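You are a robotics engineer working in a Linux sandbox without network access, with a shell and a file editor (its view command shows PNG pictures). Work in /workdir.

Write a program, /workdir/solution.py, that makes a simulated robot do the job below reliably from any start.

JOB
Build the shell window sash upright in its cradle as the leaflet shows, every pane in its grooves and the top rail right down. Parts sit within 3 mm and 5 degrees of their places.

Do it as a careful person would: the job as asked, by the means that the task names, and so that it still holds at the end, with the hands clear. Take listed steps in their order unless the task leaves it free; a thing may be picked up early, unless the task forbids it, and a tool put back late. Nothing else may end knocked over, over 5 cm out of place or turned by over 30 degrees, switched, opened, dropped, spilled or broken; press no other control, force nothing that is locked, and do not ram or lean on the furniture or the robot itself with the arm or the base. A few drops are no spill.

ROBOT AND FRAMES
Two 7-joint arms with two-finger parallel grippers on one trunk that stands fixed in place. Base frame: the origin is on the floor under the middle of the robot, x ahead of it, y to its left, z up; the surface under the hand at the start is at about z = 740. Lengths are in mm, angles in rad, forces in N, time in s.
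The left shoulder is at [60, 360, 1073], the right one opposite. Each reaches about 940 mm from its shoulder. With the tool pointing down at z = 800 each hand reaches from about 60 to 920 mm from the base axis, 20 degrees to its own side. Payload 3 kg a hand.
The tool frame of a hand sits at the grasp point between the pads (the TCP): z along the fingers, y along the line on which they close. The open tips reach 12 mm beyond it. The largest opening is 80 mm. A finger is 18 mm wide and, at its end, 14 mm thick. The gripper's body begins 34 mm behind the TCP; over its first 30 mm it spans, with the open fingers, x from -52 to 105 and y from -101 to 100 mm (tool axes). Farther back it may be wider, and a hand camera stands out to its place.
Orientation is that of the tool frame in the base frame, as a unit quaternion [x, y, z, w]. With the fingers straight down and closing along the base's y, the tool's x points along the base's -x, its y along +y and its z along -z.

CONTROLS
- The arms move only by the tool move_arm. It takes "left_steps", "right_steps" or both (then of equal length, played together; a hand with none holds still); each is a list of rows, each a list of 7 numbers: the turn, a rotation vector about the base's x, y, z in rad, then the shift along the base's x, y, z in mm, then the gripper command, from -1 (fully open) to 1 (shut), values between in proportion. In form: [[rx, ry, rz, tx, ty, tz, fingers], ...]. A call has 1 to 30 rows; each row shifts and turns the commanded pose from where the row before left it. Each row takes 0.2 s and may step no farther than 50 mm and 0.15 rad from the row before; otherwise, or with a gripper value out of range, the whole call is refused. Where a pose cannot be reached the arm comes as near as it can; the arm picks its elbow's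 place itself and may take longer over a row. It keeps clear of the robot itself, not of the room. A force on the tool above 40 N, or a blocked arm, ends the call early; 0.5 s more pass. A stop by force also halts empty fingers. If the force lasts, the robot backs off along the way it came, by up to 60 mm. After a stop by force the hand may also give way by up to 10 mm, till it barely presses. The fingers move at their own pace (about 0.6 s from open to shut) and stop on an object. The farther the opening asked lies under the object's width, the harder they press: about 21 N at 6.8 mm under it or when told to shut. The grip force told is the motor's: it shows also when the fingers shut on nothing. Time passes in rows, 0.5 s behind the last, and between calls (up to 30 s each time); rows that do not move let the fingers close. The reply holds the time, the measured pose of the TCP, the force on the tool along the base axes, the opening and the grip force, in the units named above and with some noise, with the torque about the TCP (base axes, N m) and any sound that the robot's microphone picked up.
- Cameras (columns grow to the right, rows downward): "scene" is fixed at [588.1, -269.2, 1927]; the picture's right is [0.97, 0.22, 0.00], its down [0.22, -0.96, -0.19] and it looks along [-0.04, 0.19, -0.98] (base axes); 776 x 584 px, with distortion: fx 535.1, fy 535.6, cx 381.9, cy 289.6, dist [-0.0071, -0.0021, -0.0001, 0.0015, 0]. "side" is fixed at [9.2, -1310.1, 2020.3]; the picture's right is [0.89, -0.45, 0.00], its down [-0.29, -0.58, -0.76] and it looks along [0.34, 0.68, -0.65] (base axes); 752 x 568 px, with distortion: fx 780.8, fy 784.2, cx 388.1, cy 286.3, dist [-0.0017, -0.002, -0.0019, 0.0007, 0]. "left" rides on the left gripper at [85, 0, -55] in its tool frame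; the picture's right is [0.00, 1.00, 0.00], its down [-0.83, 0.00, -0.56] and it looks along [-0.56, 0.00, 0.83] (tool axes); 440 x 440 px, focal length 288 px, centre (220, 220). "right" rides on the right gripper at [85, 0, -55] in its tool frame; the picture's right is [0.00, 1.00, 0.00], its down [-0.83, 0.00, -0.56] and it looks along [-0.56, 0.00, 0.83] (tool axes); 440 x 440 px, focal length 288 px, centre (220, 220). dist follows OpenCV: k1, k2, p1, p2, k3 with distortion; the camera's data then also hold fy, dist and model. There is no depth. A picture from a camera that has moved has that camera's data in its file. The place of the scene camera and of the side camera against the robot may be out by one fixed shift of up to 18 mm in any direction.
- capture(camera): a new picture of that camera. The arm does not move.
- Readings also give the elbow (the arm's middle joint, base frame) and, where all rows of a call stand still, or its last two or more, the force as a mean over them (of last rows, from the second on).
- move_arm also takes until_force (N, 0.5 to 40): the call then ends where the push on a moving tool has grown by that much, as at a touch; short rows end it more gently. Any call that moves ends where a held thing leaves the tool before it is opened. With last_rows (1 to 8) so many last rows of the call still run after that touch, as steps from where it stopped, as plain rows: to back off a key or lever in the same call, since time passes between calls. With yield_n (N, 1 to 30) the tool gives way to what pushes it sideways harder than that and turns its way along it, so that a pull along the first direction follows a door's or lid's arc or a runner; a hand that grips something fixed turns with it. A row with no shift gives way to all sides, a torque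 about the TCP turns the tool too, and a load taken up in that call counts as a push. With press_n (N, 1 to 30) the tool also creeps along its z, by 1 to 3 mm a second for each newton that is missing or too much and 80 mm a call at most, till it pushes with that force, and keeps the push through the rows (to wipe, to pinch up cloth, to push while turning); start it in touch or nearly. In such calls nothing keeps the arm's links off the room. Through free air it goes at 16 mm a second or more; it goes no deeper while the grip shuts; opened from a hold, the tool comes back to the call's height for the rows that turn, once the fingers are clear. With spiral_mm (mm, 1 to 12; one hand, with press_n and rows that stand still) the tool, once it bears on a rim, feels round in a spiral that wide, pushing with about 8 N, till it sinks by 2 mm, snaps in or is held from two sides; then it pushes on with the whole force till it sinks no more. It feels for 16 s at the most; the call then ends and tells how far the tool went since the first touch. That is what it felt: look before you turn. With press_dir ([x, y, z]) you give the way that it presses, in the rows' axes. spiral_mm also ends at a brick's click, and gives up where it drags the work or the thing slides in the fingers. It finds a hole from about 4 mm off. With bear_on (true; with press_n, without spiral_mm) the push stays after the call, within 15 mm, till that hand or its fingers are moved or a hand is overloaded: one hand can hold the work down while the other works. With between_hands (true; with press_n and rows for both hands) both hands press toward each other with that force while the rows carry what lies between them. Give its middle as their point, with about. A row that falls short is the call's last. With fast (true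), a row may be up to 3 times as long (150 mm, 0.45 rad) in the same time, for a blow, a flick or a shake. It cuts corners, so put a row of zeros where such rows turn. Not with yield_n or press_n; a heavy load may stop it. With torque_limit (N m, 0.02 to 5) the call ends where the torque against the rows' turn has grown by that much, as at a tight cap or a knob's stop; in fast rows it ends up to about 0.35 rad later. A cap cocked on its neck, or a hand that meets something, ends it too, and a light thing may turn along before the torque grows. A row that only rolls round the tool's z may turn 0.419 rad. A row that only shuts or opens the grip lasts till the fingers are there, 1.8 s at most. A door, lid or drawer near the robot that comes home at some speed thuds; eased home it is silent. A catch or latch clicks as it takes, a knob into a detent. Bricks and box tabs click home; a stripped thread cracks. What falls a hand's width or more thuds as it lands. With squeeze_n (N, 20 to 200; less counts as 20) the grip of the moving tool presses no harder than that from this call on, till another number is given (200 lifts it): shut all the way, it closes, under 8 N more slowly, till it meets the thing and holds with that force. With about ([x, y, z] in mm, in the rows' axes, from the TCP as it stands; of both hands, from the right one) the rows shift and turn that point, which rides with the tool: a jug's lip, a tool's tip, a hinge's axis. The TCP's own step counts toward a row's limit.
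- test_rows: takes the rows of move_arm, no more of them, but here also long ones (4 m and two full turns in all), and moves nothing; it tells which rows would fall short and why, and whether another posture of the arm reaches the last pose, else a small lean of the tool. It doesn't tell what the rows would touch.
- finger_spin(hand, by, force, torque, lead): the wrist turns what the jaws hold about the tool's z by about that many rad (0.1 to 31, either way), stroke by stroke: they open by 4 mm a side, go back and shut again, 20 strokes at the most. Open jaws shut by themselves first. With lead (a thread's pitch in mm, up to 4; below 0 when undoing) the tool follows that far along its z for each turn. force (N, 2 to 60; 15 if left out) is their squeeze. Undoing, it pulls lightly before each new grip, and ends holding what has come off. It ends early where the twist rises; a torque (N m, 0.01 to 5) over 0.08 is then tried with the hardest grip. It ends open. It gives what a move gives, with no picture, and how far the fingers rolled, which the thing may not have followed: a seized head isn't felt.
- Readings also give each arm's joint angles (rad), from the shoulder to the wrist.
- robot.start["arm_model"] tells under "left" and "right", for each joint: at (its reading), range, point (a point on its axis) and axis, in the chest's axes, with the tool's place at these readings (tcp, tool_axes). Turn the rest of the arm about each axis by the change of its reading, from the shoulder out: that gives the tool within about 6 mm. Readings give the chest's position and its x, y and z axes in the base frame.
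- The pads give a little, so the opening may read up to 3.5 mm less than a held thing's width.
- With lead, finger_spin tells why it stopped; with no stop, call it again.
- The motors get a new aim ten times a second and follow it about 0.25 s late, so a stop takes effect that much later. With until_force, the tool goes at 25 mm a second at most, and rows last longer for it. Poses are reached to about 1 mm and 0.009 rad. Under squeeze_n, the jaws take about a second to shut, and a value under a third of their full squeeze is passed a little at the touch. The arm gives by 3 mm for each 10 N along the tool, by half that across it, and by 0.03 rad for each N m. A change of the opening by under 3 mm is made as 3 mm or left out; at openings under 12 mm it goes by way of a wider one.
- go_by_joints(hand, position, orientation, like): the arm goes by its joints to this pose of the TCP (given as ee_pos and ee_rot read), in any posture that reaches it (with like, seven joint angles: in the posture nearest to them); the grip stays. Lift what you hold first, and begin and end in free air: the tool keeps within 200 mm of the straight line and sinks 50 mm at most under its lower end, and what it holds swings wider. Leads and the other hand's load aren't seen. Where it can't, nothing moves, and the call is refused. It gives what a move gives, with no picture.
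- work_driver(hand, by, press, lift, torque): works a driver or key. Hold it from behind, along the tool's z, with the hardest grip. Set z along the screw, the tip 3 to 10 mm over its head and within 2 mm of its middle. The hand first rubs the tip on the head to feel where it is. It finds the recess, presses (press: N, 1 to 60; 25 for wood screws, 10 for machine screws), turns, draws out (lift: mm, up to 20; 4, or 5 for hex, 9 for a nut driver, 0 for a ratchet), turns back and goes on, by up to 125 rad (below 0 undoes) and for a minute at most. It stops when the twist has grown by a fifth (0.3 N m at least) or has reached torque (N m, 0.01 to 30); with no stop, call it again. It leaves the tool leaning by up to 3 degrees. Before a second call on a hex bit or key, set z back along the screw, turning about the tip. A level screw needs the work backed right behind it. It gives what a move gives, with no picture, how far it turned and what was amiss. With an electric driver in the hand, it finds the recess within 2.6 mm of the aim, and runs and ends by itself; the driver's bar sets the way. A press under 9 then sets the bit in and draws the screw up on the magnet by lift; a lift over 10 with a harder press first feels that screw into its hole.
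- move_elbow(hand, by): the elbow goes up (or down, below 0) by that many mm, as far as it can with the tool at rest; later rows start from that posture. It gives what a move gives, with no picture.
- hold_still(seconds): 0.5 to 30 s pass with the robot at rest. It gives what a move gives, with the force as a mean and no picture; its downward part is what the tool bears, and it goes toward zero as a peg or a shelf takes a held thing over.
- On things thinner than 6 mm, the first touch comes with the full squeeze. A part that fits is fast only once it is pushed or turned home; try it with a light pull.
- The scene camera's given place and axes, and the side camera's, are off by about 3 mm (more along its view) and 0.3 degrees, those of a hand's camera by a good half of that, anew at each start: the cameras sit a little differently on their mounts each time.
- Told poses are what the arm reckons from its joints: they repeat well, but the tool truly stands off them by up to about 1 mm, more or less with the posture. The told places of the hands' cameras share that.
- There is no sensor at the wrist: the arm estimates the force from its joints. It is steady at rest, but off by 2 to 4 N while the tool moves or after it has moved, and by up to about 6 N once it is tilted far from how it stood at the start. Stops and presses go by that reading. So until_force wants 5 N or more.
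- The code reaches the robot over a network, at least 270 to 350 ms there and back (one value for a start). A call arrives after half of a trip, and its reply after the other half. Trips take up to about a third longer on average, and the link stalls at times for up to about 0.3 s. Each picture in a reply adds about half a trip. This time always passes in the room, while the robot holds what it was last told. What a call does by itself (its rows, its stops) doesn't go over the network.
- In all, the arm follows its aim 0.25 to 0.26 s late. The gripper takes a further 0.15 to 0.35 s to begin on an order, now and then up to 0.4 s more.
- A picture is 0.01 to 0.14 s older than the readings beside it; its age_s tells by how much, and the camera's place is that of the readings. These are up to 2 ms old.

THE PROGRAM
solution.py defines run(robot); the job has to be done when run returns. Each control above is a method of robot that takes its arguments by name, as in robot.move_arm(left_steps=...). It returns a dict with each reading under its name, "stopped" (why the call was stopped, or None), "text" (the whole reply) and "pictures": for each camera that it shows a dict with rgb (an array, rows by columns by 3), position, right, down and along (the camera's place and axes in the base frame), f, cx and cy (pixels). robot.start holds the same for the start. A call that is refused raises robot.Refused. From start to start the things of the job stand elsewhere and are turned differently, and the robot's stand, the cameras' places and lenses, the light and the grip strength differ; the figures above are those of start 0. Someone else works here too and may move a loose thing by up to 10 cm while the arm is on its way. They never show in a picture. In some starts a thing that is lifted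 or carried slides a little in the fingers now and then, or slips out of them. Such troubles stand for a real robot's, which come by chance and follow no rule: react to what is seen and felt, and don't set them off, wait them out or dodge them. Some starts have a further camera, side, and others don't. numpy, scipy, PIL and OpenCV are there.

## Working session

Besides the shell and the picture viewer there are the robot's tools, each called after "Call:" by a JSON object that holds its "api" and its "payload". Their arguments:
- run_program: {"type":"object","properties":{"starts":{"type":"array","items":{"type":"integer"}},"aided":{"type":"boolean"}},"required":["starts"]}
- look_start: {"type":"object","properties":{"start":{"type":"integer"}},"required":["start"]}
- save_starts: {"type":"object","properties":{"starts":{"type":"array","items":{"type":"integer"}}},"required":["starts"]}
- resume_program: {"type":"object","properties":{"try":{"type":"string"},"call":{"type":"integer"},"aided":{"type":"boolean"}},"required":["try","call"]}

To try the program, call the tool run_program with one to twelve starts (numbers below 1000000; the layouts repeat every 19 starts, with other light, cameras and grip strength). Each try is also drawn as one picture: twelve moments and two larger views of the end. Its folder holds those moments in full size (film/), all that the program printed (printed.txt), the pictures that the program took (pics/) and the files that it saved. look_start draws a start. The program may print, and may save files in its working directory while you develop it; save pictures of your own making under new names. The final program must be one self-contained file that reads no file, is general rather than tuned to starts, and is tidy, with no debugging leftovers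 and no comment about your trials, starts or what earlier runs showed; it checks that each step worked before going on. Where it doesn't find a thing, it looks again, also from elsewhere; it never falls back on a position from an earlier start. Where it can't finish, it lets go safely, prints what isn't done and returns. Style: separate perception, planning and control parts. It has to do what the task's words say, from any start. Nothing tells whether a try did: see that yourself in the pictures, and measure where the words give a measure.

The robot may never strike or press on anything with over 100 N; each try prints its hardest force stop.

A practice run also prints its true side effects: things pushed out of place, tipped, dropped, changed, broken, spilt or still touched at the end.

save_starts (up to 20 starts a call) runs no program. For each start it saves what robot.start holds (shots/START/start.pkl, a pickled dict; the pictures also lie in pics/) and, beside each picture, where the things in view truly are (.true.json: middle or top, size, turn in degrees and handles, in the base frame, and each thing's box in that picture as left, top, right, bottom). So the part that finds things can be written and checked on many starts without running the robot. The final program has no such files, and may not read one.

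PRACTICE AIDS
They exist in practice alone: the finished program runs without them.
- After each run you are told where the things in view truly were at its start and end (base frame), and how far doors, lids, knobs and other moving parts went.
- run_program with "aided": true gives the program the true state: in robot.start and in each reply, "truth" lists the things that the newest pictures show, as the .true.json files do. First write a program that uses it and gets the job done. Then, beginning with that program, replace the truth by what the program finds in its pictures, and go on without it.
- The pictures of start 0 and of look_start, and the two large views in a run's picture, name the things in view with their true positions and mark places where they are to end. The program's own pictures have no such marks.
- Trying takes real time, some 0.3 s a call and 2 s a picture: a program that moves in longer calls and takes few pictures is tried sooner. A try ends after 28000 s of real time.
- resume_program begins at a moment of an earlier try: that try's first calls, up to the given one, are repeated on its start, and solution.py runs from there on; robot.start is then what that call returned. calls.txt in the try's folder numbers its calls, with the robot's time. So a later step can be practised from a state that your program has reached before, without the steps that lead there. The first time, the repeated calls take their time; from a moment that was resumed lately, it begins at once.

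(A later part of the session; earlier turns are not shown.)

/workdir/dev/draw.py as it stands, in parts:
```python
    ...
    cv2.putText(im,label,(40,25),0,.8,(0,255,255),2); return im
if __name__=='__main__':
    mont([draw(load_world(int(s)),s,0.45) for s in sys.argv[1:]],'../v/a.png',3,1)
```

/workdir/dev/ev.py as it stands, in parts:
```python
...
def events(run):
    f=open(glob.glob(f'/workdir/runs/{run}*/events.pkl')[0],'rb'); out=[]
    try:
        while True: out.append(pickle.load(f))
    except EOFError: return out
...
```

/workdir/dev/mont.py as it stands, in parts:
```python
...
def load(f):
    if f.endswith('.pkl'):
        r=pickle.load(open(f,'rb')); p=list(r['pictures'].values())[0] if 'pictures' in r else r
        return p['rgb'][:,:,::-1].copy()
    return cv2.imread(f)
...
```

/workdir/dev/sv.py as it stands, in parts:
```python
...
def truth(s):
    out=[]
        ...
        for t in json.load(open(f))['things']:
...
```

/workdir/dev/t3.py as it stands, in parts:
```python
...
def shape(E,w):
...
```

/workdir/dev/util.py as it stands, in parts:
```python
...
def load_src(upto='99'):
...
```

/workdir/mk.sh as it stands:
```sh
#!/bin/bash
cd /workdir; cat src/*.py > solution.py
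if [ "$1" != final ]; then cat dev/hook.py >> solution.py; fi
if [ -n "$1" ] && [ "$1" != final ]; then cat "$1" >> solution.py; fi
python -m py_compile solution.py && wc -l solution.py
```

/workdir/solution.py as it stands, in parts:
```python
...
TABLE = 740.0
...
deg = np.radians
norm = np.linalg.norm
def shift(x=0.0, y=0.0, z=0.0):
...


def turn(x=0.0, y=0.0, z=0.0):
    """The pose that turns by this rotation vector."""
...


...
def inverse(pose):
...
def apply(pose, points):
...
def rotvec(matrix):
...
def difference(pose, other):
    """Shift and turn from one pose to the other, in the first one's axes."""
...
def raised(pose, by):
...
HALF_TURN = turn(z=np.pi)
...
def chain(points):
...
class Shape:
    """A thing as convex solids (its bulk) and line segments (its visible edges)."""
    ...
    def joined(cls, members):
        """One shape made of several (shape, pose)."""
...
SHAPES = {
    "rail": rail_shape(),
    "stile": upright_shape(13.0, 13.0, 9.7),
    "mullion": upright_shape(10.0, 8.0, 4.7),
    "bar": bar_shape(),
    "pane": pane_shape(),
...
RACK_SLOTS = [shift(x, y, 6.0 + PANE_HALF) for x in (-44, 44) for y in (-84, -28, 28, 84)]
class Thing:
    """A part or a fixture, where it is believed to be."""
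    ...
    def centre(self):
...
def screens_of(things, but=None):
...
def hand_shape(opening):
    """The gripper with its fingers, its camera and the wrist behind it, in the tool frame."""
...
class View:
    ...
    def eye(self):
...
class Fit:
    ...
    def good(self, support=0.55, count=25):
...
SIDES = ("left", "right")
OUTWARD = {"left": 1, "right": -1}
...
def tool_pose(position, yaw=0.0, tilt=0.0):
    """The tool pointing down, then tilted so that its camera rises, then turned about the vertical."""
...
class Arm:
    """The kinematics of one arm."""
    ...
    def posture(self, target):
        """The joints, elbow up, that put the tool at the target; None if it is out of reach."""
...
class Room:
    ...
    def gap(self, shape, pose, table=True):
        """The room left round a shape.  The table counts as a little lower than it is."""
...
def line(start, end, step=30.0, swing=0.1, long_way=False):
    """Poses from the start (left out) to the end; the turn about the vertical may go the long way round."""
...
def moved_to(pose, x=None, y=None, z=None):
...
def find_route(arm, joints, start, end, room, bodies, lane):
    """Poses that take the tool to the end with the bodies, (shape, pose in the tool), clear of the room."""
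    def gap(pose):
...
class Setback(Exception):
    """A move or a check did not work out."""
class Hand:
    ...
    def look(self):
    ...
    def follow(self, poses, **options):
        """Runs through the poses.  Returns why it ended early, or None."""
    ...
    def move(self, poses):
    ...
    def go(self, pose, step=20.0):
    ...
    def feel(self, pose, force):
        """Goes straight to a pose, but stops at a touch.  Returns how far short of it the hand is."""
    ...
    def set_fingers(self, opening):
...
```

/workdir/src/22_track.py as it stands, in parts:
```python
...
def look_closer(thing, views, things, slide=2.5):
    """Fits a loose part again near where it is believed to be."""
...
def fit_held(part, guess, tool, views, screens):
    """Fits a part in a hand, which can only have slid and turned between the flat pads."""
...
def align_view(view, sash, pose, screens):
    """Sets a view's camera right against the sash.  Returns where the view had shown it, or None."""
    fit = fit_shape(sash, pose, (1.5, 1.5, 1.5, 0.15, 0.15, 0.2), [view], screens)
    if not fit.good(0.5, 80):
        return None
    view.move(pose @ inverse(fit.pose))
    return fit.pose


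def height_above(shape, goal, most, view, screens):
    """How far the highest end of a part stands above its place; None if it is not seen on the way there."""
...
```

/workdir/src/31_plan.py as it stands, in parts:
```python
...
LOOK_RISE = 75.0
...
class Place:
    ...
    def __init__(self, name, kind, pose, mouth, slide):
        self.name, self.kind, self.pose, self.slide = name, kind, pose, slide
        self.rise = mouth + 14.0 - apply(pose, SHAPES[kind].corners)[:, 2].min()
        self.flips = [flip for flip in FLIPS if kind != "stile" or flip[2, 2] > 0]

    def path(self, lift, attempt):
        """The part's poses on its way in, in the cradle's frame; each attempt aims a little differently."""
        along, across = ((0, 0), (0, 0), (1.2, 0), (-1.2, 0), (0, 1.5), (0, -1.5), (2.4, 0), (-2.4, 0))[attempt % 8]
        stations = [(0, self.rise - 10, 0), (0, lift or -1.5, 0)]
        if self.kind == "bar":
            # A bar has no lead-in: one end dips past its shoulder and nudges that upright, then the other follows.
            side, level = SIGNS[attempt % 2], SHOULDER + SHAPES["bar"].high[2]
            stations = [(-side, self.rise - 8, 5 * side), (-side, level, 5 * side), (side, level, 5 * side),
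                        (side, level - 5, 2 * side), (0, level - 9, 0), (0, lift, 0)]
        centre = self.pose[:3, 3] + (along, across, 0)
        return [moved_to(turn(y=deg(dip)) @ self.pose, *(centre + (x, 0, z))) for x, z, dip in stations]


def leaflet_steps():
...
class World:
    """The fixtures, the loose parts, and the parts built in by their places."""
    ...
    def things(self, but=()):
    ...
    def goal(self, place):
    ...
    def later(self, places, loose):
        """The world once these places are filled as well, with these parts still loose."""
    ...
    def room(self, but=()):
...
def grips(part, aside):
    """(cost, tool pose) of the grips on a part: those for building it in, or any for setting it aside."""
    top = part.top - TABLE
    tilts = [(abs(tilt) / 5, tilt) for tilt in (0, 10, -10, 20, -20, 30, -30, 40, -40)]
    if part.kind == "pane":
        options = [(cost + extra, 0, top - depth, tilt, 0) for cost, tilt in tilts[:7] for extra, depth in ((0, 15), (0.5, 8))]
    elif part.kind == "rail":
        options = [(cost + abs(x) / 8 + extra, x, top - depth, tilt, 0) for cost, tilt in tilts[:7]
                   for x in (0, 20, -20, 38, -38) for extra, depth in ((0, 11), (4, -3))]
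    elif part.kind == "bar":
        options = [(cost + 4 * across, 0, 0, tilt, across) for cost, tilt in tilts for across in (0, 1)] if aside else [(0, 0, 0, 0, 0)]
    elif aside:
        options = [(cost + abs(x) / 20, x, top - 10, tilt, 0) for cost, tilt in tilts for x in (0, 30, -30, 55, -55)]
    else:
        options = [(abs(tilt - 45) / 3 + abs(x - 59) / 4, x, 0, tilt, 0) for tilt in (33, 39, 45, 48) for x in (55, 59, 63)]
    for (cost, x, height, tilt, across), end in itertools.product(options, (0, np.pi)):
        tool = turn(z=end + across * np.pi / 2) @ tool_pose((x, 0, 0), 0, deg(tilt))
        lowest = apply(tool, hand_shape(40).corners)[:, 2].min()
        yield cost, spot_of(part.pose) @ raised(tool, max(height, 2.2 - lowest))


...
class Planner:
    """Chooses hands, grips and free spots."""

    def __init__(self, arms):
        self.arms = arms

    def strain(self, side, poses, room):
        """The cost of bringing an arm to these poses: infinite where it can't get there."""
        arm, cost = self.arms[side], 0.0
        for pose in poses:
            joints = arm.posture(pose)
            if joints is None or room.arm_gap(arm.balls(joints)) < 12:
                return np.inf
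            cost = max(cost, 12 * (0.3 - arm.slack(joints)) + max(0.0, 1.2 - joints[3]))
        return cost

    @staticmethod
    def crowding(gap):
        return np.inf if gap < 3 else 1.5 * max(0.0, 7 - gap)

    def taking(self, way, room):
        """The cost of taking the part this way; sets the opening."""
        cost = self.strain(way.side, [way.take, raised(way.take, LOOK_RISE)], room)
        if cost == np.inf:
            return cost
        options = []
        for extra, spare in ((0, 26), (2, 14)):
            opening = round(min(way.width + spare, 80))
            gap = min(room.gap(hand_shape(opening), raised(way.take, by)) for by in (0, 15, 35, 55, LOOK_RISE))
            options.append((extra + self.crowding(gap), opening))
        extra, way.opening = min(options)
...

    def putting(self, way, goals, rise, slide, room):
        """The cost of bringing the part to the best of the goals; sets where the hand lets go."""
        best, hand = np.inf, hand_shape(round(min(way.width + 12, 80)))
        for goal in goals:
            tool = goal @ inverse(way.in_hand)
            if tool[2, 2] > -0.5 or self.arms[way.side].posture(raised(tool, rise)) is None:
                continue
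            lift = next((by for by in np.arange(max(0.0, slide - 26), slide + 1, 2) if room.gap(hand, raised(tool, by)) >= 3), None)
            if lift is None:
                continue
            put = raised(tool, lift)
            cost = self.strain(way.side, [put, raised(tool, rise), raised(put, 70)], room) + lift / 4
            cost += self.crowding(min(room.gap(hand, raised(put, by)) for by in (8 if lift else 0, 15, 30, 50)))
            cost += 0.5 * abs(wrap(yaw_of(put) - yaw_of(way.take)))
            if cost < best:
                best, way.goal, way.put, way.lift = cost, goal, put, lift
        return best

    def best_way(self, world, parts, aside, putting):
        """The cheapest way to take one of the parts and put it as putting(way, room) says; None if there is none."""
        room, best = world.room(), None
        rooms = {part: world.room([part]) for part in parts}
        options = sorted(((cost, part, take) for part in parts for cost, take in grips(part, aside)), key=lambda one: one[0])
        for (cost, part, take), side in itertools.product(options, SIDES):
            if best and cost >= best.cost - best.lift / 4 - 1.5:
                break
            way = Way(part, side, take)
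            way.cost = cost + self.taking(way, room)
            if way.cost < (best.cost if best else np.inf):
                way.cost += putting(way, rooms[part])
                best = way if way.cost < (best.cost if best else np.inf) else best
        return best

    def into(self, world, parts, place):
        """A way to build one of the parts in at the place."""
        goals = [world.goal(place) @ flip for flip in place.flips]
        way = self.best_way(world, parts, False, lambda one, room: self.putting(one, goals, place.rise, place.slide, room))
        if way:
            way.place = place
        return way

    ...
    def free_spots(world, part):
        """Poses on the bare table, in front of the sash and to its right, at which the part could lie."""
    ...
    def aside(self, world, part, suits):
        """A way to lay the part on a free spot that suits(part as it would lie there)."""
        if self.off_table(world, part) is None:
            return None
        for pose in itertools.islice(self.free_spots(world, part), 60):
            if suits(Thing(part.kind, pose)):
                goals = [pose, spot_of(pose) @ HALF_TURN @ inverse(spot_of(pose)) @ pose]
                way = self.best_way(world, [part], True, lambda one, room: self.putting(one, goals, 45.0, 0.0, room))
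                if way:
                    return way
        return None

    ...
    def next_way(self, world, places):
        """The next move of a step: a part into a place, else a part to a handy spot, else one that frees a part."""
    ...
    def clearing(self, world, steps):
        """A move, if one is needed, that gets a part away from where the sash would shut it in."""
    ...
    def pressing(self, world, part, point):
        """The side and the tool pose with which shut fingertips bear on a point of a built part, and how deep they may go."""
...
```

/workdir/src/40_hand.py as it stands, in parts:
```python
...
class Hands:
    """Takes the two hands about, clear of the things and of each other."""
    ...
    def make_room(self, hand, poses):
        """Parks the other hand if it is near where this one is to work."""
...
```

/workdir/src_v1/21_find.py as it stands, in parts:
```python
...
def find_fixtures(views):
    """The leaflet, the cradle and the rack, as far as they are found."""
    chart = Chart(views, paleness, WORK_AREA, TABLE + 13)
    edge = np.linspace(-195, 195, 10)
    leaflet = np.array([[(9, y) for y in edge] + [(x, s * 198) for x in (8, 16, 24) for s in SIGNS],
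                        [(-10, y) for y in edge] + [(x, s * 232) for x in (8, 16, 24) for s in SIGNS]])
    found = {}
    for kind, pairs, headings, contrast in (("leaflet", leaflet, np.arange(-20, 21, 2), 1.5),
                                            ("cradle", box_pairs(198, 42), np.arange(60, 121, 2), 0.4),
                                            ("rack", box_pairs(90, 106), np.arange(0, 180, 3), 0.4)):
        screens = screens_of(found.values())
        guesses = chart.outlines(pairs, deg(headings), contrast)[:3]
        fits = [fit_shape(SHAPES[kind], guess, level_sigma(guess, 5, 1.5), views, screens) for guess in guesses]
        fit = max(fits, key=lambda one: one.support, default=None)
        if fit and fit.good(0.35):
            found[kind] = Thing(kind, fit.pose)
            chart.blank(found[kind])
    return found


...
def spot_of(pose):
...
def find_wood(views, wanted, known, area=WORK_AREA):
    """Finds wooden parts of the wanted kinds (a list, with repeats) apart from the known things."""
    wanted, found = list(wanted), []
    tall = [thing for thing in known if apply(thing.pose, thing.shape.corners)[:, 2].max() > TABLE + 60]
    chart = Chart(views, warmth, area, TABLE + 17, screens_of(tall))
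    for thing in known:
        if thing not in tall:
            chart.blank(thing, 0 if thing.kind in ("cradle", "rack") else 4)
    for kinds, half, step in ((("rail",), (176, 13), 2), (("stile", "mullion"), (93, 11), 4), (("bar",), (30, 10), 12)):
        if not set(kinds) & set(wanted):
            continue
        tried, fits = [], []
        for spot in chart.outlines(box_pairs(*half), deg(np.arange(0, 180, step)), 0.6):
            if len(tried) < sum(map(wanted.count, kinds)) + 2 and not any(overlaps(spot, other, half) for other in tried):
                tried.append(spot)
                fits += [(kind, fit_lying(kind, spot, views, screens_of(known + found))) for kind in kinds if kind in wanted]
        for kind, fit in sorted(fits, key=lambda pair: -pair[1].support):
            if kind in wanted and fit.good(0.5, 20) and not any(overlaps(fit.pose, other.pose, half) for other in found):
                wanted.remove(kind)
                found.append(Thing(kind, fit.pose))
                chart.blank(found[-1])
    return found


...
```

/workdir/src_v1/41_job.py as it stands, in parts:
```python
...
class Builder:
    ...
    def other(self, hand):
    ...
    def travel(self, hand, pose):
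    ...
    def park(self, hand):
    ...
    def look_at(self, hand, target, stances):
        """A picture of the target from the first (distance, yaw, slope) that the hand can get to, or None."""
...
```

```bash
cd /workdir && python - <<'E'
def sub(path,a,b,n=1):
    s=open(path).read(); assert a in s,(path,a); open(path,'w').write(s.replace(a,b,n))
p='/workdir/src/31_plan.py'
sub(p,'''        self.rise = mouth + 14.0 - apply(pose, SHAPES[kind].corners)[:, 2].min()
''','''        outline = apply(pose, SHAPES[kind].corners)
        self.entry = mouth - outline[:, 2].min()
        self.rise = self.entry + 14.0 + 0.05 * np.ptp(outline[:, 0])
''')
sub(p,'''stations = [(0, self.rise - 10, 0), (0, lift or -1.5, 0)]''','''stations = [(0, self.rise - 4, 0), (0, lift or -1.5, 0)]''')
sub(p,'''stations = [(-side, self.rise - 8, 5 * side),''','''stations = [(-side, self.rise - 4, 5 * side),''')
sub(p,'''    def __init__(self, arms):
        self.arms = arms
''','''    def __init__(self, arms):
        self.arms = arms
        self.failed = []

    def doubt(self, way):
        """The cost of a way for being like those that went wrong."""
        misses = [difference(way.take, other.take) for other in self.failed if other.side == way.side]
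        return 5.0 * sum(norm(miss[:3]) < 15 and norm(miss[3:]) < 0.15 for miss in misses)
''')
sub(p,'''            way.cost = cost + self.taking(way, room)''','''            way.cost = cost + self.doubt(way) + self.taking(way, room)''')
sub(p,'''    def putting(self, way, goals, rise, slide, room):''','''    @staticmethod
    def least_lift(way, tool, slide, room):
        """How far above this tool pose the hand has to let go, to stay clear; None if that is more than the slide."""
        hand = hand_shape(round(min(way.width + 12, 80)))
        return next((by for by in np.arange(max(0.0, slide - 34), slide + 1, 2) if room.gap(hand, raised(tool, by)) >= 3), None)

    def putting(self, way, goals, rise, slide, room):''')
sub(p,'''            lift = next((by for by in np.arange(max(0.0, slide - 26), slide + 1, 2) if room.gap(hand, raised(tool, by)) >= 3), None)
''','''            lift = self.least_lift(way, tool, slide, room)
''')
sub(p,'''lambda one, room: self.putting(one, goals, place.rise, place.slide, room))''','''lambda one, room: self.putting(one, goals, place.rise, place.slide - 2, room))''')
sub(p,'''                goals = [pose, spot_of(pose) @ HALF_TURN @ inverse(spot_of(pose)) @ pose]
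                way = self.best_way(world, [part], True, lambda one, room: self.putting(one, goals, 45.0, 0.0, room))
''','''                way = self.best_way(world, [part], True, lambda one, room: self.laying(one, pose, room))
''')
sub(p,'''    def best_way(self''','''    def laying(self, way, pose, room):
        """The cost of laying the part down at the pose, either way round."""
        return self.putting(way, [pose, spot_of(pose) @ HALF_TURN @ inverse(spot_of(pose)) @ pose], 45.0, 0.0, room)

    def best_way(self''')
E
cat > src/41_eyes.py <<'E'


# =============================================================================
# Control: looking
# =============================================================================

STOCK = ["rail"] * 2 + ["stile"] * 2 + ["mullion"] * 3 + ["bar"] * 4
OVERVIEW = {"right": [(480, -60), (790, -60), (790, -460), (480, -460)], "left": [(480, 330), (790, 330)]}
FROM_ABOVE = [(450, 0, 10), (450, 0, 20), (450, 0, 30)]
ASLANT = [(distance, yaw, slope) for distance in (430, 500) for slope in (25, 35) for yaw in (40, -40, 20, -20)]
FROM_THE_FRONT = sorted(itertools.product((320, 350, 390, 440), (0, 8, 15, 22, 30, 42, 55), (70, 63, 77, 55)),
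                        key=lambda stance: (stance[0] - 320) / 60 + stance[1] / 12 + abs(stance[2] - 70) / 14)


class Lookout:
    """Takes the pictures that keep the belief about the world true."""

    def __init__(self, hands):
        self.hands = hands

    @property
    def world(self):
        return self.hands.world

    def overview(self, stances):
        views = []
        for side, targets in OVERVIEW.items():
            hand = self.hands[side]
            self.hands.park(self.hands.other(hand))
            views += [self.hands.look_at(hand, (x, y, TABLE), stances) for x, y in targets]
        return [view for view in views if view]

    def survey(self):
        """Finds the fixtures and the parts."""
        views = []
        for stances in (FROM_ABOVE, ASLANT):
            views += self.overview(stances)
            fixtures = find_fixtures(views)
            if len(fixtures) == 3:
                fixtures["margin"] = Thing("margin", fixtures["cradle"].pose)
                panes = [Thing("pane", fixtures["rack"].pose @ slot) for slot in RACK_SLOTS]
                self.hands.world = World(fixtures, panes)
                self.take_stock(views)
                if not self.missing():
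                    return
        if self.world is None:
            raise Setback("the cradle, the rack or the leaflet was not found")

    def missing(self):
        """The kinds of the wooden parts whose whereabouts are unknown."""
        kinds = list(STOCK)
        for part in self.world.things() + [hand.part for hand in self.hands if hand.part]:
            if part.kind in kinds:
                kinds.remove(part.kind)
        return kinds

    def take_stock(self, views):
        """Strikes off the wooden parts that are not where they were, and looks for all that are missing."""
        world = self.world
        for part in [part for part in world.loose if part.kind != "pane"]:
            fit = look_closer(part, views, world.things())
            if fit.good(0.6, 30):
                part.pose = fit.pose
            elif fit.count >= 30:
                world.loose.remove(part)
        world.loose += find_wood(views, self.missing(), world.things())

    def search(self, point):
        """Looks round a point, and then everywhere, till no wooden part is missing."""
        hand = self.hands["left" if point[1] > 0 else "right"]
        self.hands.park(self.hands.other(hand))
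        views = [self.hands.look_at(hand, (*point[:2], TABLE), [(400, 0, 10)] + FROM_ABOVE + ASLANT)]
        views = [view for view in views if view]
        self.take_stock(views)
        for stances in (FROM_ABOVE, ASLANT):
            if self.missing():
                views += self.overview(stances)
                self.take_stock(views)

    def align(self, view):
        """Sets a view right against what stands of the sash.  Tells whether that worked."""
        world = self.world
        members = [(part.shape, place.pose) for place, part in world.built.items() if part.kind != "pane"]
        screens = [part for part in world.built.values() if part.kind == "pane"] + [world.cradle] * bool(members)
        screens = screens_of(screens) + [(hand.part.shape, hand.pose @ hand.in_hand) for hand in self.hands if hand.part]
        return align_view(view, Shape.joined(members or [(world.cradle.shape, np.eye(4))]), world.cradle.pose, screens)

    def watch(self, hand, place, skip=0):
        """A picture of a place from the front."""
        target = self.world.goal(place)[:3, 3] + (0, 0, 0.5 * place.rise - 30 * (place.kind in ("stile", "mullion")))
        stances = [(distance, -OUTWARD[hand.side] * yaw, slope) for distance, yaw, slope in FROM_THE_FRONT if yaw >= skip]
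        view = self.hands.look_at(hand, target, stances)
        if view:
            self.align(view)
        return view

    def locate_held(self, hand, place, attempt):
        """Where the held part is against the sash, as a pose in the tool frame."""
        outside = self.watch(self.hands.other(hand), place, 22 * (attempt % 3 == 2))
        own = self.hands.look(hand)
        aligned = self.align(own)
        views = [outside] if outside else []
        if hand.part.kind != "pane" and (aligned or not views):
            views.append(own)
        if not views:
            return hand.in_hand
        fit = fit_held(hand.part, own.tool @ hand.in_hand, own.tool, views, screens_of(self.world.things()))
        if not fit.good(0.55, 20):
            return None
        hand.in_hand = inverse(own.tool) @ fit.pose
        return inverse(hand.pose) @ fit.pose

    def height(self, hand, place):
        """How far a built part stands above its place; None if the hand's camera can't find it there."""
        part = self.world.built[place]
        for skip in (None, 22):
            view = self.hands.look(hand) if skip is None else self.watch(hand, place, skip)
            if view and (skip or self.align(view)):
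                height = height_above(part.shape, part.pose, place.entry + 4, view, screens_of(self.world.things(), part))
                if height is not None:
                    return height
        return None
E
cat > src/42_job.py <<'E'


# =============================================================================
# Control: the job
# =============================================================================

class Builder:
    """Works through the leaflet's steps."""

    SEATED = 1.8

    def __init__(self, robot):
        self.hands = Hands(robot)
        self.lookout = Lookout(self.hands)
        self.planner = Planner({hand.side: hand.arm for hand in self.hands})
        self.steps = leaflet_steps()

    @property
    def world(self):
        return self.hands.world

    # ---- loose parts ----

    def approach(self, way):
        """Brings the hand over the part and looks again.  Returns the tool pose at which to take it."""
        hand, part = self.hands[way.side], way.part
        if hand.drift > 0.6:
            self.hands.park(hand)
        self.hands.make_room(hand, [raised(way.take, LOOK_RISE), way.take])
        hand.opening = way.opening
        self.hands.travel(hand, raised(way.take, LOOK_RISE))
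        fit = look_closer(part, [self.hands.look(hand)], self.world.things())
        if not fit.good(0.6):
            self.world.loose.remove(part)
            raise Setback(f"a {part.kind} was not where it had been")
        part.pose = fit.pose
        return part.pose @ inverse(way.in_hand)

    def take(self, way):
        hand, part = self.hands[way.side], way.part
        take = self.approach(way)
        hand.go(raised(take, 32))
        trouble = "the fingers met something on the way down"
        if hand.feel([take], 9) < 2.5:
            hand.set_fingers(0)
            trouble = None if hand.width > 0.35 and -3.6 < hand.width - way.width < 2 else "the fingers closed amiss"
        if trouble:
            hand.set_fingers(max(way.opening, min(hand.width + 10, 80)))
            hand.go(raised(take, LOOK_RISE))
            raise Setback(f"{trouble} at a {part.kind}")
        hand.part, hand.in_hand = part, way.in_hand
        self.world.loose.remove(part)

    def release(self, hand):
        hand.part = None
        hand.set_fingers(min(hand.width + 12, 80))
        hand.go(raised(hand.aim, 70), 35.0)

    def lay_down(self, way):
        hand = self.hands[way.side]
        self.hands.make_room(hand, [raised(way.put, 45), way.put])
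        self.hands.travel(hand, raised(way.put, 45))
        hand.feel([raised(way.put, -0.5)], 8)
        way.part.pose = way.goal
        self.world.loose.append(way.part)
        self.release(hand)

    def drag(self, way):
        hand = self.hands[way.side]
        touch = self.approach(way)
        hand.set_fingers(0)
        hand.go(raised(touch, 15))
        hand.feel([raised(touch, -6)], 7)
        pressed = moved_to(touch, z=hand.pose[2, 3] - 3)
        if abs(hand.pose[2, 3] - touch[2, 3]) < 5:
            hand.go(pressed)
            hand.follow(line(hand.aim, moved_to(way.put, z=pressed[2, 3]), 8.0))
            way.part.pose = shift(*(hand.pose - touch)[:2, 3]) @ way.part.pose
        hand.go(raised(hand.aim, LOOK_RISE))
        self.lookout.search(way.part.centre)

    # ---- building ----

    def build_in(self, way):
        hand, place, world = self.hands[way.side], way.place, self.world
        flip = inverse(world.goal(place)) @ way.goal
        self.hands.make_room(hand, [raised(way.put, place.rise - way.lift), way.put])
        self.hands.travel(hand, raised(way.put, place.rise - way.lift))
        for attempt in range(8):
            in_hand = self.lookout.locate_held(hand, place, attempt)
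            if in_hand is None:
                continue
            seat = world.goal(place) @ flip @ inverse(in_hand)
            lift = self.planner.least_lift(way, seat, place.slide, world.room())
            if lift is None:
                raise Setback(f"the {place.name} lies badly in the hand")
            hand.feel([world.cradle.pose @ pose @ flip @ inverse(in_hand) for pose in place.path(lift, attempt)], 12)
            if hand.pose[2, 3] - seat[2, 3] < place.slide + 1:
                way.part.pose = world.goal(place)
                world.built[place] = way.part
                self.release(hand)
                return self.seat(place, self.hands.other(hand))
            hand.go(moved_to(hand.aim, z=seat[2, 3] + place.rise), 10.0)
        raise Setback(f"the {place.name} did not go in")

    def seat(self, place, watcher):
        """Checks that a part is right down, and presses it if it is not."""
        for attempt in range(4):
            height = self.lookout.height(watcher, place)
            if height is None:
                del self.world.built[place]
                raise Setback(f"the {place.name} is not in its place")
            if height < self.SEATED or attempt == 3:
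                return
            watcher = self.hands.other(self.press(place, height))

    def press(self, place, height):
        """Presses a built part down with the shut fingertips.  Returns the hand that did it."""
        part = self.world.built[place]
        for x in (114.0, -114.0, 38.0) if place.kind == "rail" else (0.0,):
            point = moved_to(self.world.cradle.pose @ shift(x) @ place.pose, z=part.top + height)[:3, 3]
            side, tool, depth = self.planner.pressing(self.world, part, point)
            hand = self.hands[side]
            self.hands.make_room(hand, [raised(tool, 40), tool])
            hand.opening = 0.0
            self.hands.travel(hand, raised(tool, 25))
            hand.feel([raised(tool, -min(depth, height + 8))], 22)
            hand.go(raised(tool, 60))
        return hand

    # ---- the order of things ----

    def attempt(self, way):
        """Makes one move of the job; if it goes wrong, frees the hand and finds out how things lie."""
        hand = self.hands[way.side]
        try:
            if way.drags:
                self.drag(way)
            else:
                self.take(way)
                (self.build_in if way.place else self.lay_down)(way)
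        except Setback as setback:
            print(setback)
            self.planner.failed.append(way)
            point = (hand.pose if "slipped" in str(setback) else way.part.pose)[:3, 3]
            if hand.part:
                self.put_back(way)
            self.lookout.search(point)

    def put_back(self, way):
        """Lays a held part down where it came from, or else on a free spot."""
        world, way.in_hand = self.world, self.hands[way.side].in_hand
        for pose in itertools.chain([way.part.pose], itertools.islice(self.planner.free_spots(world, way.part), 60)):
            if self.planner.laying(way, pose, world.room()) < np.inf:
                return self.lay_down(way)
        raise Setback(f"there is no spot on which to put the {way.part.kind} down")

    def build(self):
        if self.world is None:
            self.lookout.survey()
        for index, places in enumerate(self.steps):
            for _ in range(4 * len(places) + 10):
                empty = [place for place in places if place not in self.world.built]
                if not empty:
                    break
                way = self.planner.clearing(self.world, self.steps[index:]) if index in (1, 2) and empty == places else None
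                way = way or self.planner.next_way(self.world, empty)
                if way is None:
                    raise Setback(f"no way to the {empty[0].name}")
                self.attempt(way)
            else:
                raise Setback(f"too many setbacks at the {places[0].name}")
        for hand in self.hands:
            self.hands.park(hand)


def run(robot):
    builder = Builder(robot)
    try:
        builder.build()
    except Setback as setback:
        print("Not done:", setback)
E
rm src/41_job.py
python - <<'E'
def sub(path,a,b,n=1):
    s=open(path).read(); assert a in s,(path,a); open(path,'w').write(s.replace(a,b,n))
sub('/workdir/src/22_track.py','''    """Sets a view's camera right against the sash.  Returns where the view had shown it, or None."""
    fit = fit_shape(sash, pose, (1.5, 1.5, 1.5, 0.15, 0.15, 0.2), [view], screens)
    if not fit.good(0.5, 80):
        return None
    view.move(pose @ inverse(fit.pose))
    return fit.pose
''','''    """Sets a view's camera right against the sash.  Tells whether that worked."""
    fit = fit_shape(sash, pose, (1.5, 1.5, 1.5, 0.15, 0.15, 0.2), [view], screens)
    if fit.good(0.5, 80):
        view.move(pose @ inverse(fit.pose))
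    return fit.good(0.5, 80)
''')
sub('/workdir/src/21_find.py','found[kind] = Thing(kind, fit.pose)','found[kind] = Thing(kind, spot_of(fit.pose))')
sub('/workdir/src/21_find.py','''    tall = [thing for thing in known if apply(thing.pose, thing.shape.corners)[:, 2].max() > TABLE + 60]''','''    tall = [thing for thing in known if thing.top > TABLE + 60]''')
E
cat > dev/hook.py <<'E'


# ---- development logging ----
import pickle as _pk, time as _time, traceback as _tb, inspect as _insp, base64 as _b64, zlib as _zl
_plain_run = run
_LOG = open('log.txt', 'w'); _EV = open('events.pkl', 'wb'); _N = [0]; _T = [0.0]; _TRUTH = [None]; _W0 = _time.time(); _STATE = None; _STOP = None
np.set_printoptions(precision=1, suppress=True, linewidth=220)
def _log(*a):
    print(f'[{_N[0]} t{_T[0]:.0f}]', *a, file=_LOG, flush=True)
def _ev(*a):
    _pk.dump((_N[0],) + a, _EV); _EV.flush()
class _Done(Exception): pass
class _Robot:
    def __init__(s, r):
        s.r = r; s.start = r.start; s.Refused = r.Refused
        if _STATE: s.start = {**_STATE['start'], **{k: v for k, v in r.start.items() if k != 'pictures'}}; _N[0] = _STATE['n']
        _ev('start', s.start)
    def __getattr__(s, name):
        def call(**k):
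            _N[0] += 1
            try: r = getattr(s.r, name)(**k)
            except s.Refused as e: _log('REFUSED', name, e); raise
            _T[0] = r.get('time', _T[0]); _ev('call', name, k, r)
            if r.get('truth'): _TRUTH[0] = r['truth']
            extra = [l[:110] for l in r['text'].split('\n') if not l.startswith(('left_', 'right_', 'time', 'chest', 'left joints', 'right joints', 'taken', 'truth'))]
            if name != 'capture' and (r.get('stopped') or extra): _log(name, {a: b for a, b in k.items() if 'steps' not in a and a not in ('like', 'position', 'orientation')}, '|'.join(extra)[:300])
            return r
        return call
def _truth(kind, p):
    near = [x for x in (_TRUTH[0] or []) if kind in x['name'] and norm(np.array(x['centre']) - p) < 25]
    return f" truth-fit {np.array(near[0]['centre']) - p}" if near else ''
_fit = fit_shape
def fit_shape(shape, guess, sigma, views, screens=(), search=True):
    f = _fit(shape, guess, sigma, views, screens, search)
    kind = next((k for k, v in SHAPES.items() if v is shape), 'sash'); who = _insp.stack(0)[1].function
    if len(views) <= 2 and who not in ('fit_lying', '<listcomp>'):
        d = difference(guess, f.pose)
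        _log(' fit', who, kind, f'v{len(views)} {f.support:.2f}/{f.count}', (f.pose - guess)[:3, 3], np.degrees(guess[:3, :3] @ d[3:]), _truth(kind, f.pose[:3, 3]))
        _ev('fit', who, kind, guess, f.pose, [v.pose for v in views], f.support)
    return f
def _wrap(cls, name, before=None, after=None):
    g = getattr(cls, name)
    def f(self, *a, **k):
        if before: before(self, *a, **k)
        try: r = g(self, *a, **k)
        except Setback as e:
            if not getattr(e, 'seen', 0): e.seen = 1; _log('SETBACK', e)
            raise
        if after: after(self, r, *a, **k)
        return r
    setattr(cls, name, f)
def _state(s):
    w = s.world
    return dict(n=_N[0], fixtures={k: t.pose for k, t in w.fixtures.items()}, loose=[(t.kind, t.pose) for t in w.loose], built=[p.name for p in w.built],
                hands={h.side: (h.mount, h.aim, h.opening) for h in s.hands})
def _way(s, w):
    what = w.place.name if w.place else f'{"drag" if w.drags else "aside"} {w.part.kind} to {w.goal[:3, 3]}'
    _log('==', what, w.side, 'from', w.part.centre, f'tilt {np.degrees(np.arccos(min(1, -w.take[2, 2]))):.0f} cost {w.cost:.1f} lift {w.lift} open {w.opening} cpu {_time.process_time():.0f} wall {_time.time() - _W0:.0f}')
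    _ev('state', _state(s))
    if _STOP and _STOP in what: raise _Done
def _restore(s, r, robot):
    if _STATE:
        places = {p.name: p for step in s.steps for p in step}
        w = s.hands.world = World({k: Thing(k, p) for k, p in _STATE['fixtures'].items()}, [Thing(*x) for x in _STATE['loose']])
        for n in _STATE['built']: w.built[places[n]] = Thing(places[n].kind, w.goal(places[n]))
        for h in s.hands: h.mount, h.aim, h.opening = _STATE['hands'][h.side]
def _stock(s, r, *a):
    _log('stock', ' '.join(f'{t.kind}{t.centre.round()}' for t in s.world.things() if t.kind not in ('pane', 'margin') and t not in s.world.built.values()), 'missing', s.missing())
_wrap(Builder, '__init__', None, _restore)
_wrap(Builder, 'attempt', _way)
_wrap(Builder, 'press', lambda s, p, h: _log('PRESS', p.name, h))
_wrap(Lookout, 'take_stock', None, _stock)
_wrap(Lookout, 'height', None, lambda s, r, h, p: _log(' height', p.name, r if r is None else round(r, 1)))
_wrap(Lookout, 'watch', None, lambda s, r, h, p, *a: _log(' watch', r and (r.eye, np.degrees(np.arctan2(r.pose[1, 2], r.pose[0, 2])).round())))
_wrap(Hand, 'feel', None, lambda s, r, p, f: _log(' feel', f, (s.pose - p[-1])[:3, 3], np.degrees(rotvec(s.pose @ inverse(p[-1]))), 'F', s.readings[s.side + '_ft_force']))
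_wrap(Hand, 'set_fingers', None, lambda s, r, o: o or _log(' fingers', s.width, s.readings[s.side + '_grip_force']))
def run(robot):
    try: _plain_run(_Robot(robot))
    except _Done: pass
    except Exception: _log(_tb.format_exc()); print(_tb.format_exc()[-600:])
    _log('end wall', round(_time.time() - _W0))
E
cat > dev/resume.py <<'E'
"""resume.py RUN N [stop]: build solution.py to go on from the state logged at call N of RUN."""
from ev import *
import base64,zlib,os
E=events(sys.argv[1]); st=[e[2] for e in E if e[1]=='state' and e[0]==int(sys.argv[2])][0]
start=E[0][2]; st['start']={k:v for k,v in start.items() if k not in('truth',)}
st['start']['pictures']={k:{**v,'rgb':v['rgb'][:8,:8]} for k,v in start['pictures'].items() if k in('left','right')}
open('/tmp/extra.py','w').write(f"_STATE=_pk.loads(_zl.decompress(_b64.b64decode({base64.b64encode(zlib.compress(pickle.dumps(st)))!r})))\n"+(f"_STOP={sys.argv[3]!r}\n" if len(sys.argv)>3 else '')+(open(sys.argv[4]).read() if len(sys.argv)>4 else ''))
os.system('/workdir/mk.sh /tmp/extra.py')
E
cat > dev/p1.py <<'E'
from sv import *
import time
S=load_src(); globals().update(S)
np.set_printoptions(precision=0,suppress=True,linewidth=200)
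def load_world(s):
    fx,W=pickle.load(open(f'/workdir/dev/world_{s}.pkl','rb')); fx={k:Thing(k,spot_of(v)) for k,v in fx.items()}
    fx['margin']=Thing('margin',fx['cradle'].pose)
    loose=[Thing(k,shift(*c)@turn(z=deg(y))) for k,c,y in truth(s) if k in('rail','stile','mullion')]
    loose+=[Thing(k,raised(spot_of(p),7)) for k,p in W if k=='bar']
    if s==5: loose.append(Thing('bar',shift(900,-372,747)))
    loose+=[Thing('pane',fx['rack'].pose@r) for r in RACK_SLOTS]
    return World(fx,loose)
def desc(w):
    t=np.degrees(np.arccos(min(1,-w.take[2,2])))
    return f"{(w.place.name.replace(' ','')[0]+w.place.name[-1]) if w.place else ('DRAG' if w.drags else '>')+w.part.kind+str(w.goal[:2,3])}:{w.side[0]}{t:.0f}c{w.cost-w.lift/4:.0f}"+(f'^{w.lift:.0f}' if w.lift else '')
def dry(s,world=None,brief=False):
    st=pickle.load(open(f'/workdir/shots/{s}/start.pkl','rb')); arms={h:Arm(st,h) for h in SIDES}; P=Planner(arms); world=world or load_world(s); steps=leaflet_steps(); out=[]; t=time.time(); slow=0
    def do(w):
        arm=arms[w.side]; park=tool_pose((260,520*OUTWARD[w.side],1080)); look=raised(w.take,LOOK_RISE)
        r1=find_route(arm,arm.posture(park),park,look,world.room(),[(hand_shape(w.opening),np.eye(4))],world.lane)
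        hov=raised(w.put,(w.place.rise if w.place else 45)-w.lift)
        r2=w.drags or find_route(arm,arm.posture(w.take),w.take,hov,world.room([w.part]),[(hand_shape(round(w.width)),np.eye(4)),(w.part.shape,w.in_hand)],world.lane)
        w.part.pose=w.goal
        if w.place: world.loose.remove(w.part); world.built[w.place]=w.part
        up=raised(w.put,70)
        r3=find_route(arm,arm.posture(up),up,park,world.room(),[(hand_shape(round(min(80,w.width+12))),np.eye(4))],world.lane)
        bad=''.join(f'!R{k}' for k,r in enumerate((r1,r2,r3)) if r is None)
        if bad or not brief or not w.place: out.append(desc(w)+bad)
    for i,places in enumerate(steps):
        for k in range(16):
            todo=[p for p in places if p not in world.built]
            if not todo: break
            t0=time.time()
            w=P.clearing(world,steps[i:]) if i in(1,2) and todo==places else None
            w=w or P.next_way(world,todo); slow=max(slow,time.time()-t0)
            if not w: out.append('FAIL '+todo[0].name); world=world.later(todo,world.loose); break
            do(w)
        else: out.append('LOOP')
    print(s,f'{time.time()-t:.0f}s/{slow:.0f}',' '.join(out),flush=True)
if __name__=='__main__':
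  for s in map(int,sys.argv[2:]): dry(s,brief=sys.argv[1]=='b')
E
./mk.sh && cd dev && python p1.py f 4 0
```

```text
1831 solution.py
4 6s/1 bl:l0c5 >rail[388.  -1.]:l0c2 >bar[493. -36.]:l0c0 s1:r45c1 s2:l45c2 m1:r45c2 m2:r45c7 m3:r45c2^10 l1:l0c1^72 l2:r0c1^72 l3:l0c1^72 l4:l0c1^72 s1:l0c1^54 s2:l0c1^54 s3:l0c0^54 >bar[493.  -1.]:r20c12 s4:r0c0^54 u1:l0c0^6 u2:l0c0^6 u3:l0c0^6 u4:l0c0^6 tl:l0c0
0 14s/9 bl:l0c3 >rail[337. 140.]:r0c6 >bar[442.   0.]:l0c1 >mullion[ 477. -490.]:r20c11 s1:r45c1 s2:l39c3 m1:r45c1 m2:r45c1 m3:r45c3^10 l1:r0c1^72 l2:l0c1^72 l3:l0c1^72 l4:l0c1^72 s1:r0c0^54 s2:l0c1^54 s3:r0c1^54 >bar[442.   0.]:l10c3 s4:l0c0^54 u1:l0c0^6 u2:l0c0^6 u3:l0c0^6 u4:l0c2^6 tl:r0c0
```

```bash
cd /workdir && python - <<'E'
s=open('src/31_plan.py').read()
s=s.replace("options = [(cost + extra, 0, top - depth, tilt, 0) for cost, tilt in tilts[:7] for extra, depth in ((0, 15), (0.5, 8))]","options = [(cost, 0, top - 6, tilt, 0) for cost, tilt in tilts[:7]]")
open('src/31_plan.py','w').write(s)
E
./mk.sh; cd dev; export OMP_NUM_THREADS=1 OPENBLAS_NUM_THREADS=1; (python p1.py b 1 2 3 5 6 7 8 9 > a.txt 2>&1 &  python p1.py b 10 11 12 13 14 15 16 17 18 > b.txt 2>&1; wait); cat a.txt b.txt
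```

```text
1831 solution.py
1 5s/0 >rail[388.  51.]:l0c0 DRAGmullion[ 798. -102.]:r15c0 >mullion[ 563. -334.]:r10c8 >bar[493.  51.]:l10c6
2 7s/2 >rail[338.  -1.]:l0c9 >bar[443.  -1.]:r0c0 >bar[ 443. -106.]:l10c6 >bar[443. 104.]:l0c0 s1:r45c2!R0 >stile[ 443. -456.]:r0c1 >mullion[ 548. -386.]:r0c0
3 6s/1 >rail[338.  50.]:r0c9 >bar[443.  50.]:l0c1 >stile[ 513. -335.]:r0c2 >bar[443.  50.]:l10c3
5 19s/9 >rail[338.  60.]:r0c9 >mullion[ 478. -535.]:r0c0 DRAGbar[ 830. -372.]:r30c0 >stile[ 408. -500.]:r0c2 s2:l48c5!R1 >bar[ 443. -150.]:r10c3 >bar[ 443. -150.]:r10c7
6 4s/0 >rail[ 373. -100.]:r0c3 >bar[ 443. -100.]:r0c2 >bar[ 443. -205.]:l10c6 >bar[ 443. -100.]:r10c6 >bar[ 443. -100.]:r10c3
7 19s/6 >rail[ 458. -102.]:r0c9 >bar[ 388. -102.]:r20c9 >bar[388.   3.]:l20c10 >bar[388. 108.]:r0c0 >stile[ 493. -452.]:r0c0 s2:l45c4!R1 >mullion[ 563. -487.]:r0c0 >bar[ 388. -102.]:l10c9
8 8s/1 >rail[ 409. -100.]:l0c2 >bar[ 339. -100.]:r0c4 >mullion[ 549. -555.]:r30c17 >stile[ 409. -485.]:r20c10 s2:l48c4!R1 >bar[ 339. -100.]:r10c3
9 10s/2 >rail[458.  50.]:l0c9 >bar[388.  50.]:l0c4 >bar[388. -55.]:l0c1 >stile[ 563. -335.]:r0c3 >bar[388.  50.]:l20c5
10 11s/3 >rail[457. -65.]:l0c0 >bar[ 387. -100.]:r20c9 >bar[387.   5.]:r0c1 >mullion[ 562. -485.]:r0c4 >bar[ 387. -100.]:r10c7
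11 10s/4 >rail[337.  19.]:r0c3 >bar[442. -86.]:r0c5 >stile[ 512. -436.]:r0c5 >bar[442. -51.]:l0c7 >bar[442. -51.]:l10c9
12 37s/13 >rail[492.  50.]:l0c9 >bar[422.  50.]:r10c3 >bar[422.  50.]:r0c5 FAIL short bar 4
13 9s/5 >rail[373. 224.]:r0c10 >stile[ 548. -336.]:r0c2 >bar[443.  49.]:r10c6
14 13s/5 >rail[458. -50.]:l0c9 >bar[388. -50.]:r0c4 DRAGmullion[ 853. -407.]:r15c0 >stile[ 528. -435.]:r0c0 s2:l45c5!R1 >mullion[ 563. -435.]:r0c0 >mullion[ 563. -435.]:r0c3 >bar[388. -50.]:l20c5 >bar[388. -50.]:l10c8
15 7s/2 >bar[422.  -0.]:r0c4 >bar[457. -70.]:r10c3 DRAGmullion[ 882. -386.]:r15c0 >stile[ 562. -385.]:r0c2 >mullion[ 562. -385.]:r10c6 >bar[422.  -0.]:r10c5
16 13s/4 >rail[ 457. -100.]:r0c9 DRAGbar[ 847. -396.]:r15c0 >bar[ 387. -100.]:r0c1 >stile[ 492. -450.]:r0c0 s2:l45c4!R1 >bar[ 387. -100.]:l0c2
17 10s/6 >rail[388. 210.]:r0c9 >bar[493.  35.]:r10c7 >bar[493.   0.]:l10c6
18 9s/2 >rail[409.  35.]:l0c6 >bar[339.   0.]:r0c4 >bar[ 339. -105.]:l0c4 >stile[ 549. -385.]:r0c3 >mullion[ 549. -385.]:r0c0 >bar[339.   0.]:l20c5
```

Call:
{"api": "run_program", "payload": {"starts": [4], "aided": true}}

```text
start 4: the program ran to its end; ended at 1144 s after 410 calls; force stops 2, the hardest at 47 N; side effects: none; picture: runs/008_start4/film.png
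truly, at the start (base frame, mm): sash rail middle [545.0, -10.0, 754.0], turned -91.0 degrees; sash rail middle [720.0, 2.0, 754.0], turned -96.0 degrees; sash stile middle [588.0, -369.0, 753.0], turned -90.0 degrees; sash mullion middle [658.0, -308.0, 748.0], turned -92.0 degrees; sash mullion middle [724.0, -360.0, 748.0], turned -81.0 degrees; sash mullion middle [801.0, -348.0, 748.0], turned 77.0 degrees; sash stile middle [370.0, -307.0, 753.0], turned 149.0 degrees; shell pane middle [535.0, 346.0, 779.0], turned -86.0 degrees; shell pane middle [541.0, 258.0, 779.0], turned -86.0 degrees; shell pane middle [591.0, 350.0, 779.0], turned -86.0 degrees; shell pane middle [597.0, 262.0, 779.0], turned -86.0 degrees; shell pane middle [647.0, 354.0, 779.0], turned -86.0 degrees; shell pane middle [653.0, 266.0, 779.0], turned -86.0 degrees; shell pane middle [703.0, 358.0, 779.0], turned -86.0 degrees; shell pane middle [709.0, 270.0, 779.0], turned -86.0 degrees; short bar middle [779.0, 90.0, 747.0], turned 88.0 degrees
truly, at the end (base frame, mm): sash rail middle [633.0, 0.0, 769.0], turned -90.0 degrees; sash rail middle [633.0, 0.0, 930.0], turned -90.0 degrees; sash stile middle [633.0, -157.0, 849.0], turned 97.0 degrees; sash mullion middle [633.0, 76.0, 850.0], turned -117.0 degrees; sash mullion middle [633.0, 0.0, 850.0], turned -1.0 degrees; sash mullion middle [633.0, -76.0, 850.0], turned -77.0 degrees; sash stile middle [633.0, 157.0, 849.0], turned -93.0 degrees; shell pane middle [633.0, 114.0, 812.0], turned -90.0 degrees; shell pane middle [633.0, 38.0, 812.0], turned -90.0 degrees; shell pane middle [633.0, -38.0, 812.0], turned -90.0 degrees; shell pane middle [633.0, -114.0, 812.0], turned -90.0 degrees; shell pane middle [634.0, 114.0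, 885.0], turned -90.0 degrees; shell pane middle [632.0, 38.0, 885.0], turned -90.0 degrees; shell pane middle [632.0, -38.0, 885.0], turned -90.0 degrees; shell pane middle [633.0, -114.0, 885.0], turned -90.0 degrees; short bar middle [633.0, 38.0, 849.0], turned -90.0 degrees
a stile was not where it had been
the mullion slipped out of the right hand
the left arm was stopped: stopped in row 21 (left hand): the force on the tool passed its limit at 40 N (the readings are from after the stop); the commanded pose is now the measured one
the left arm was stopped: out of reach
```

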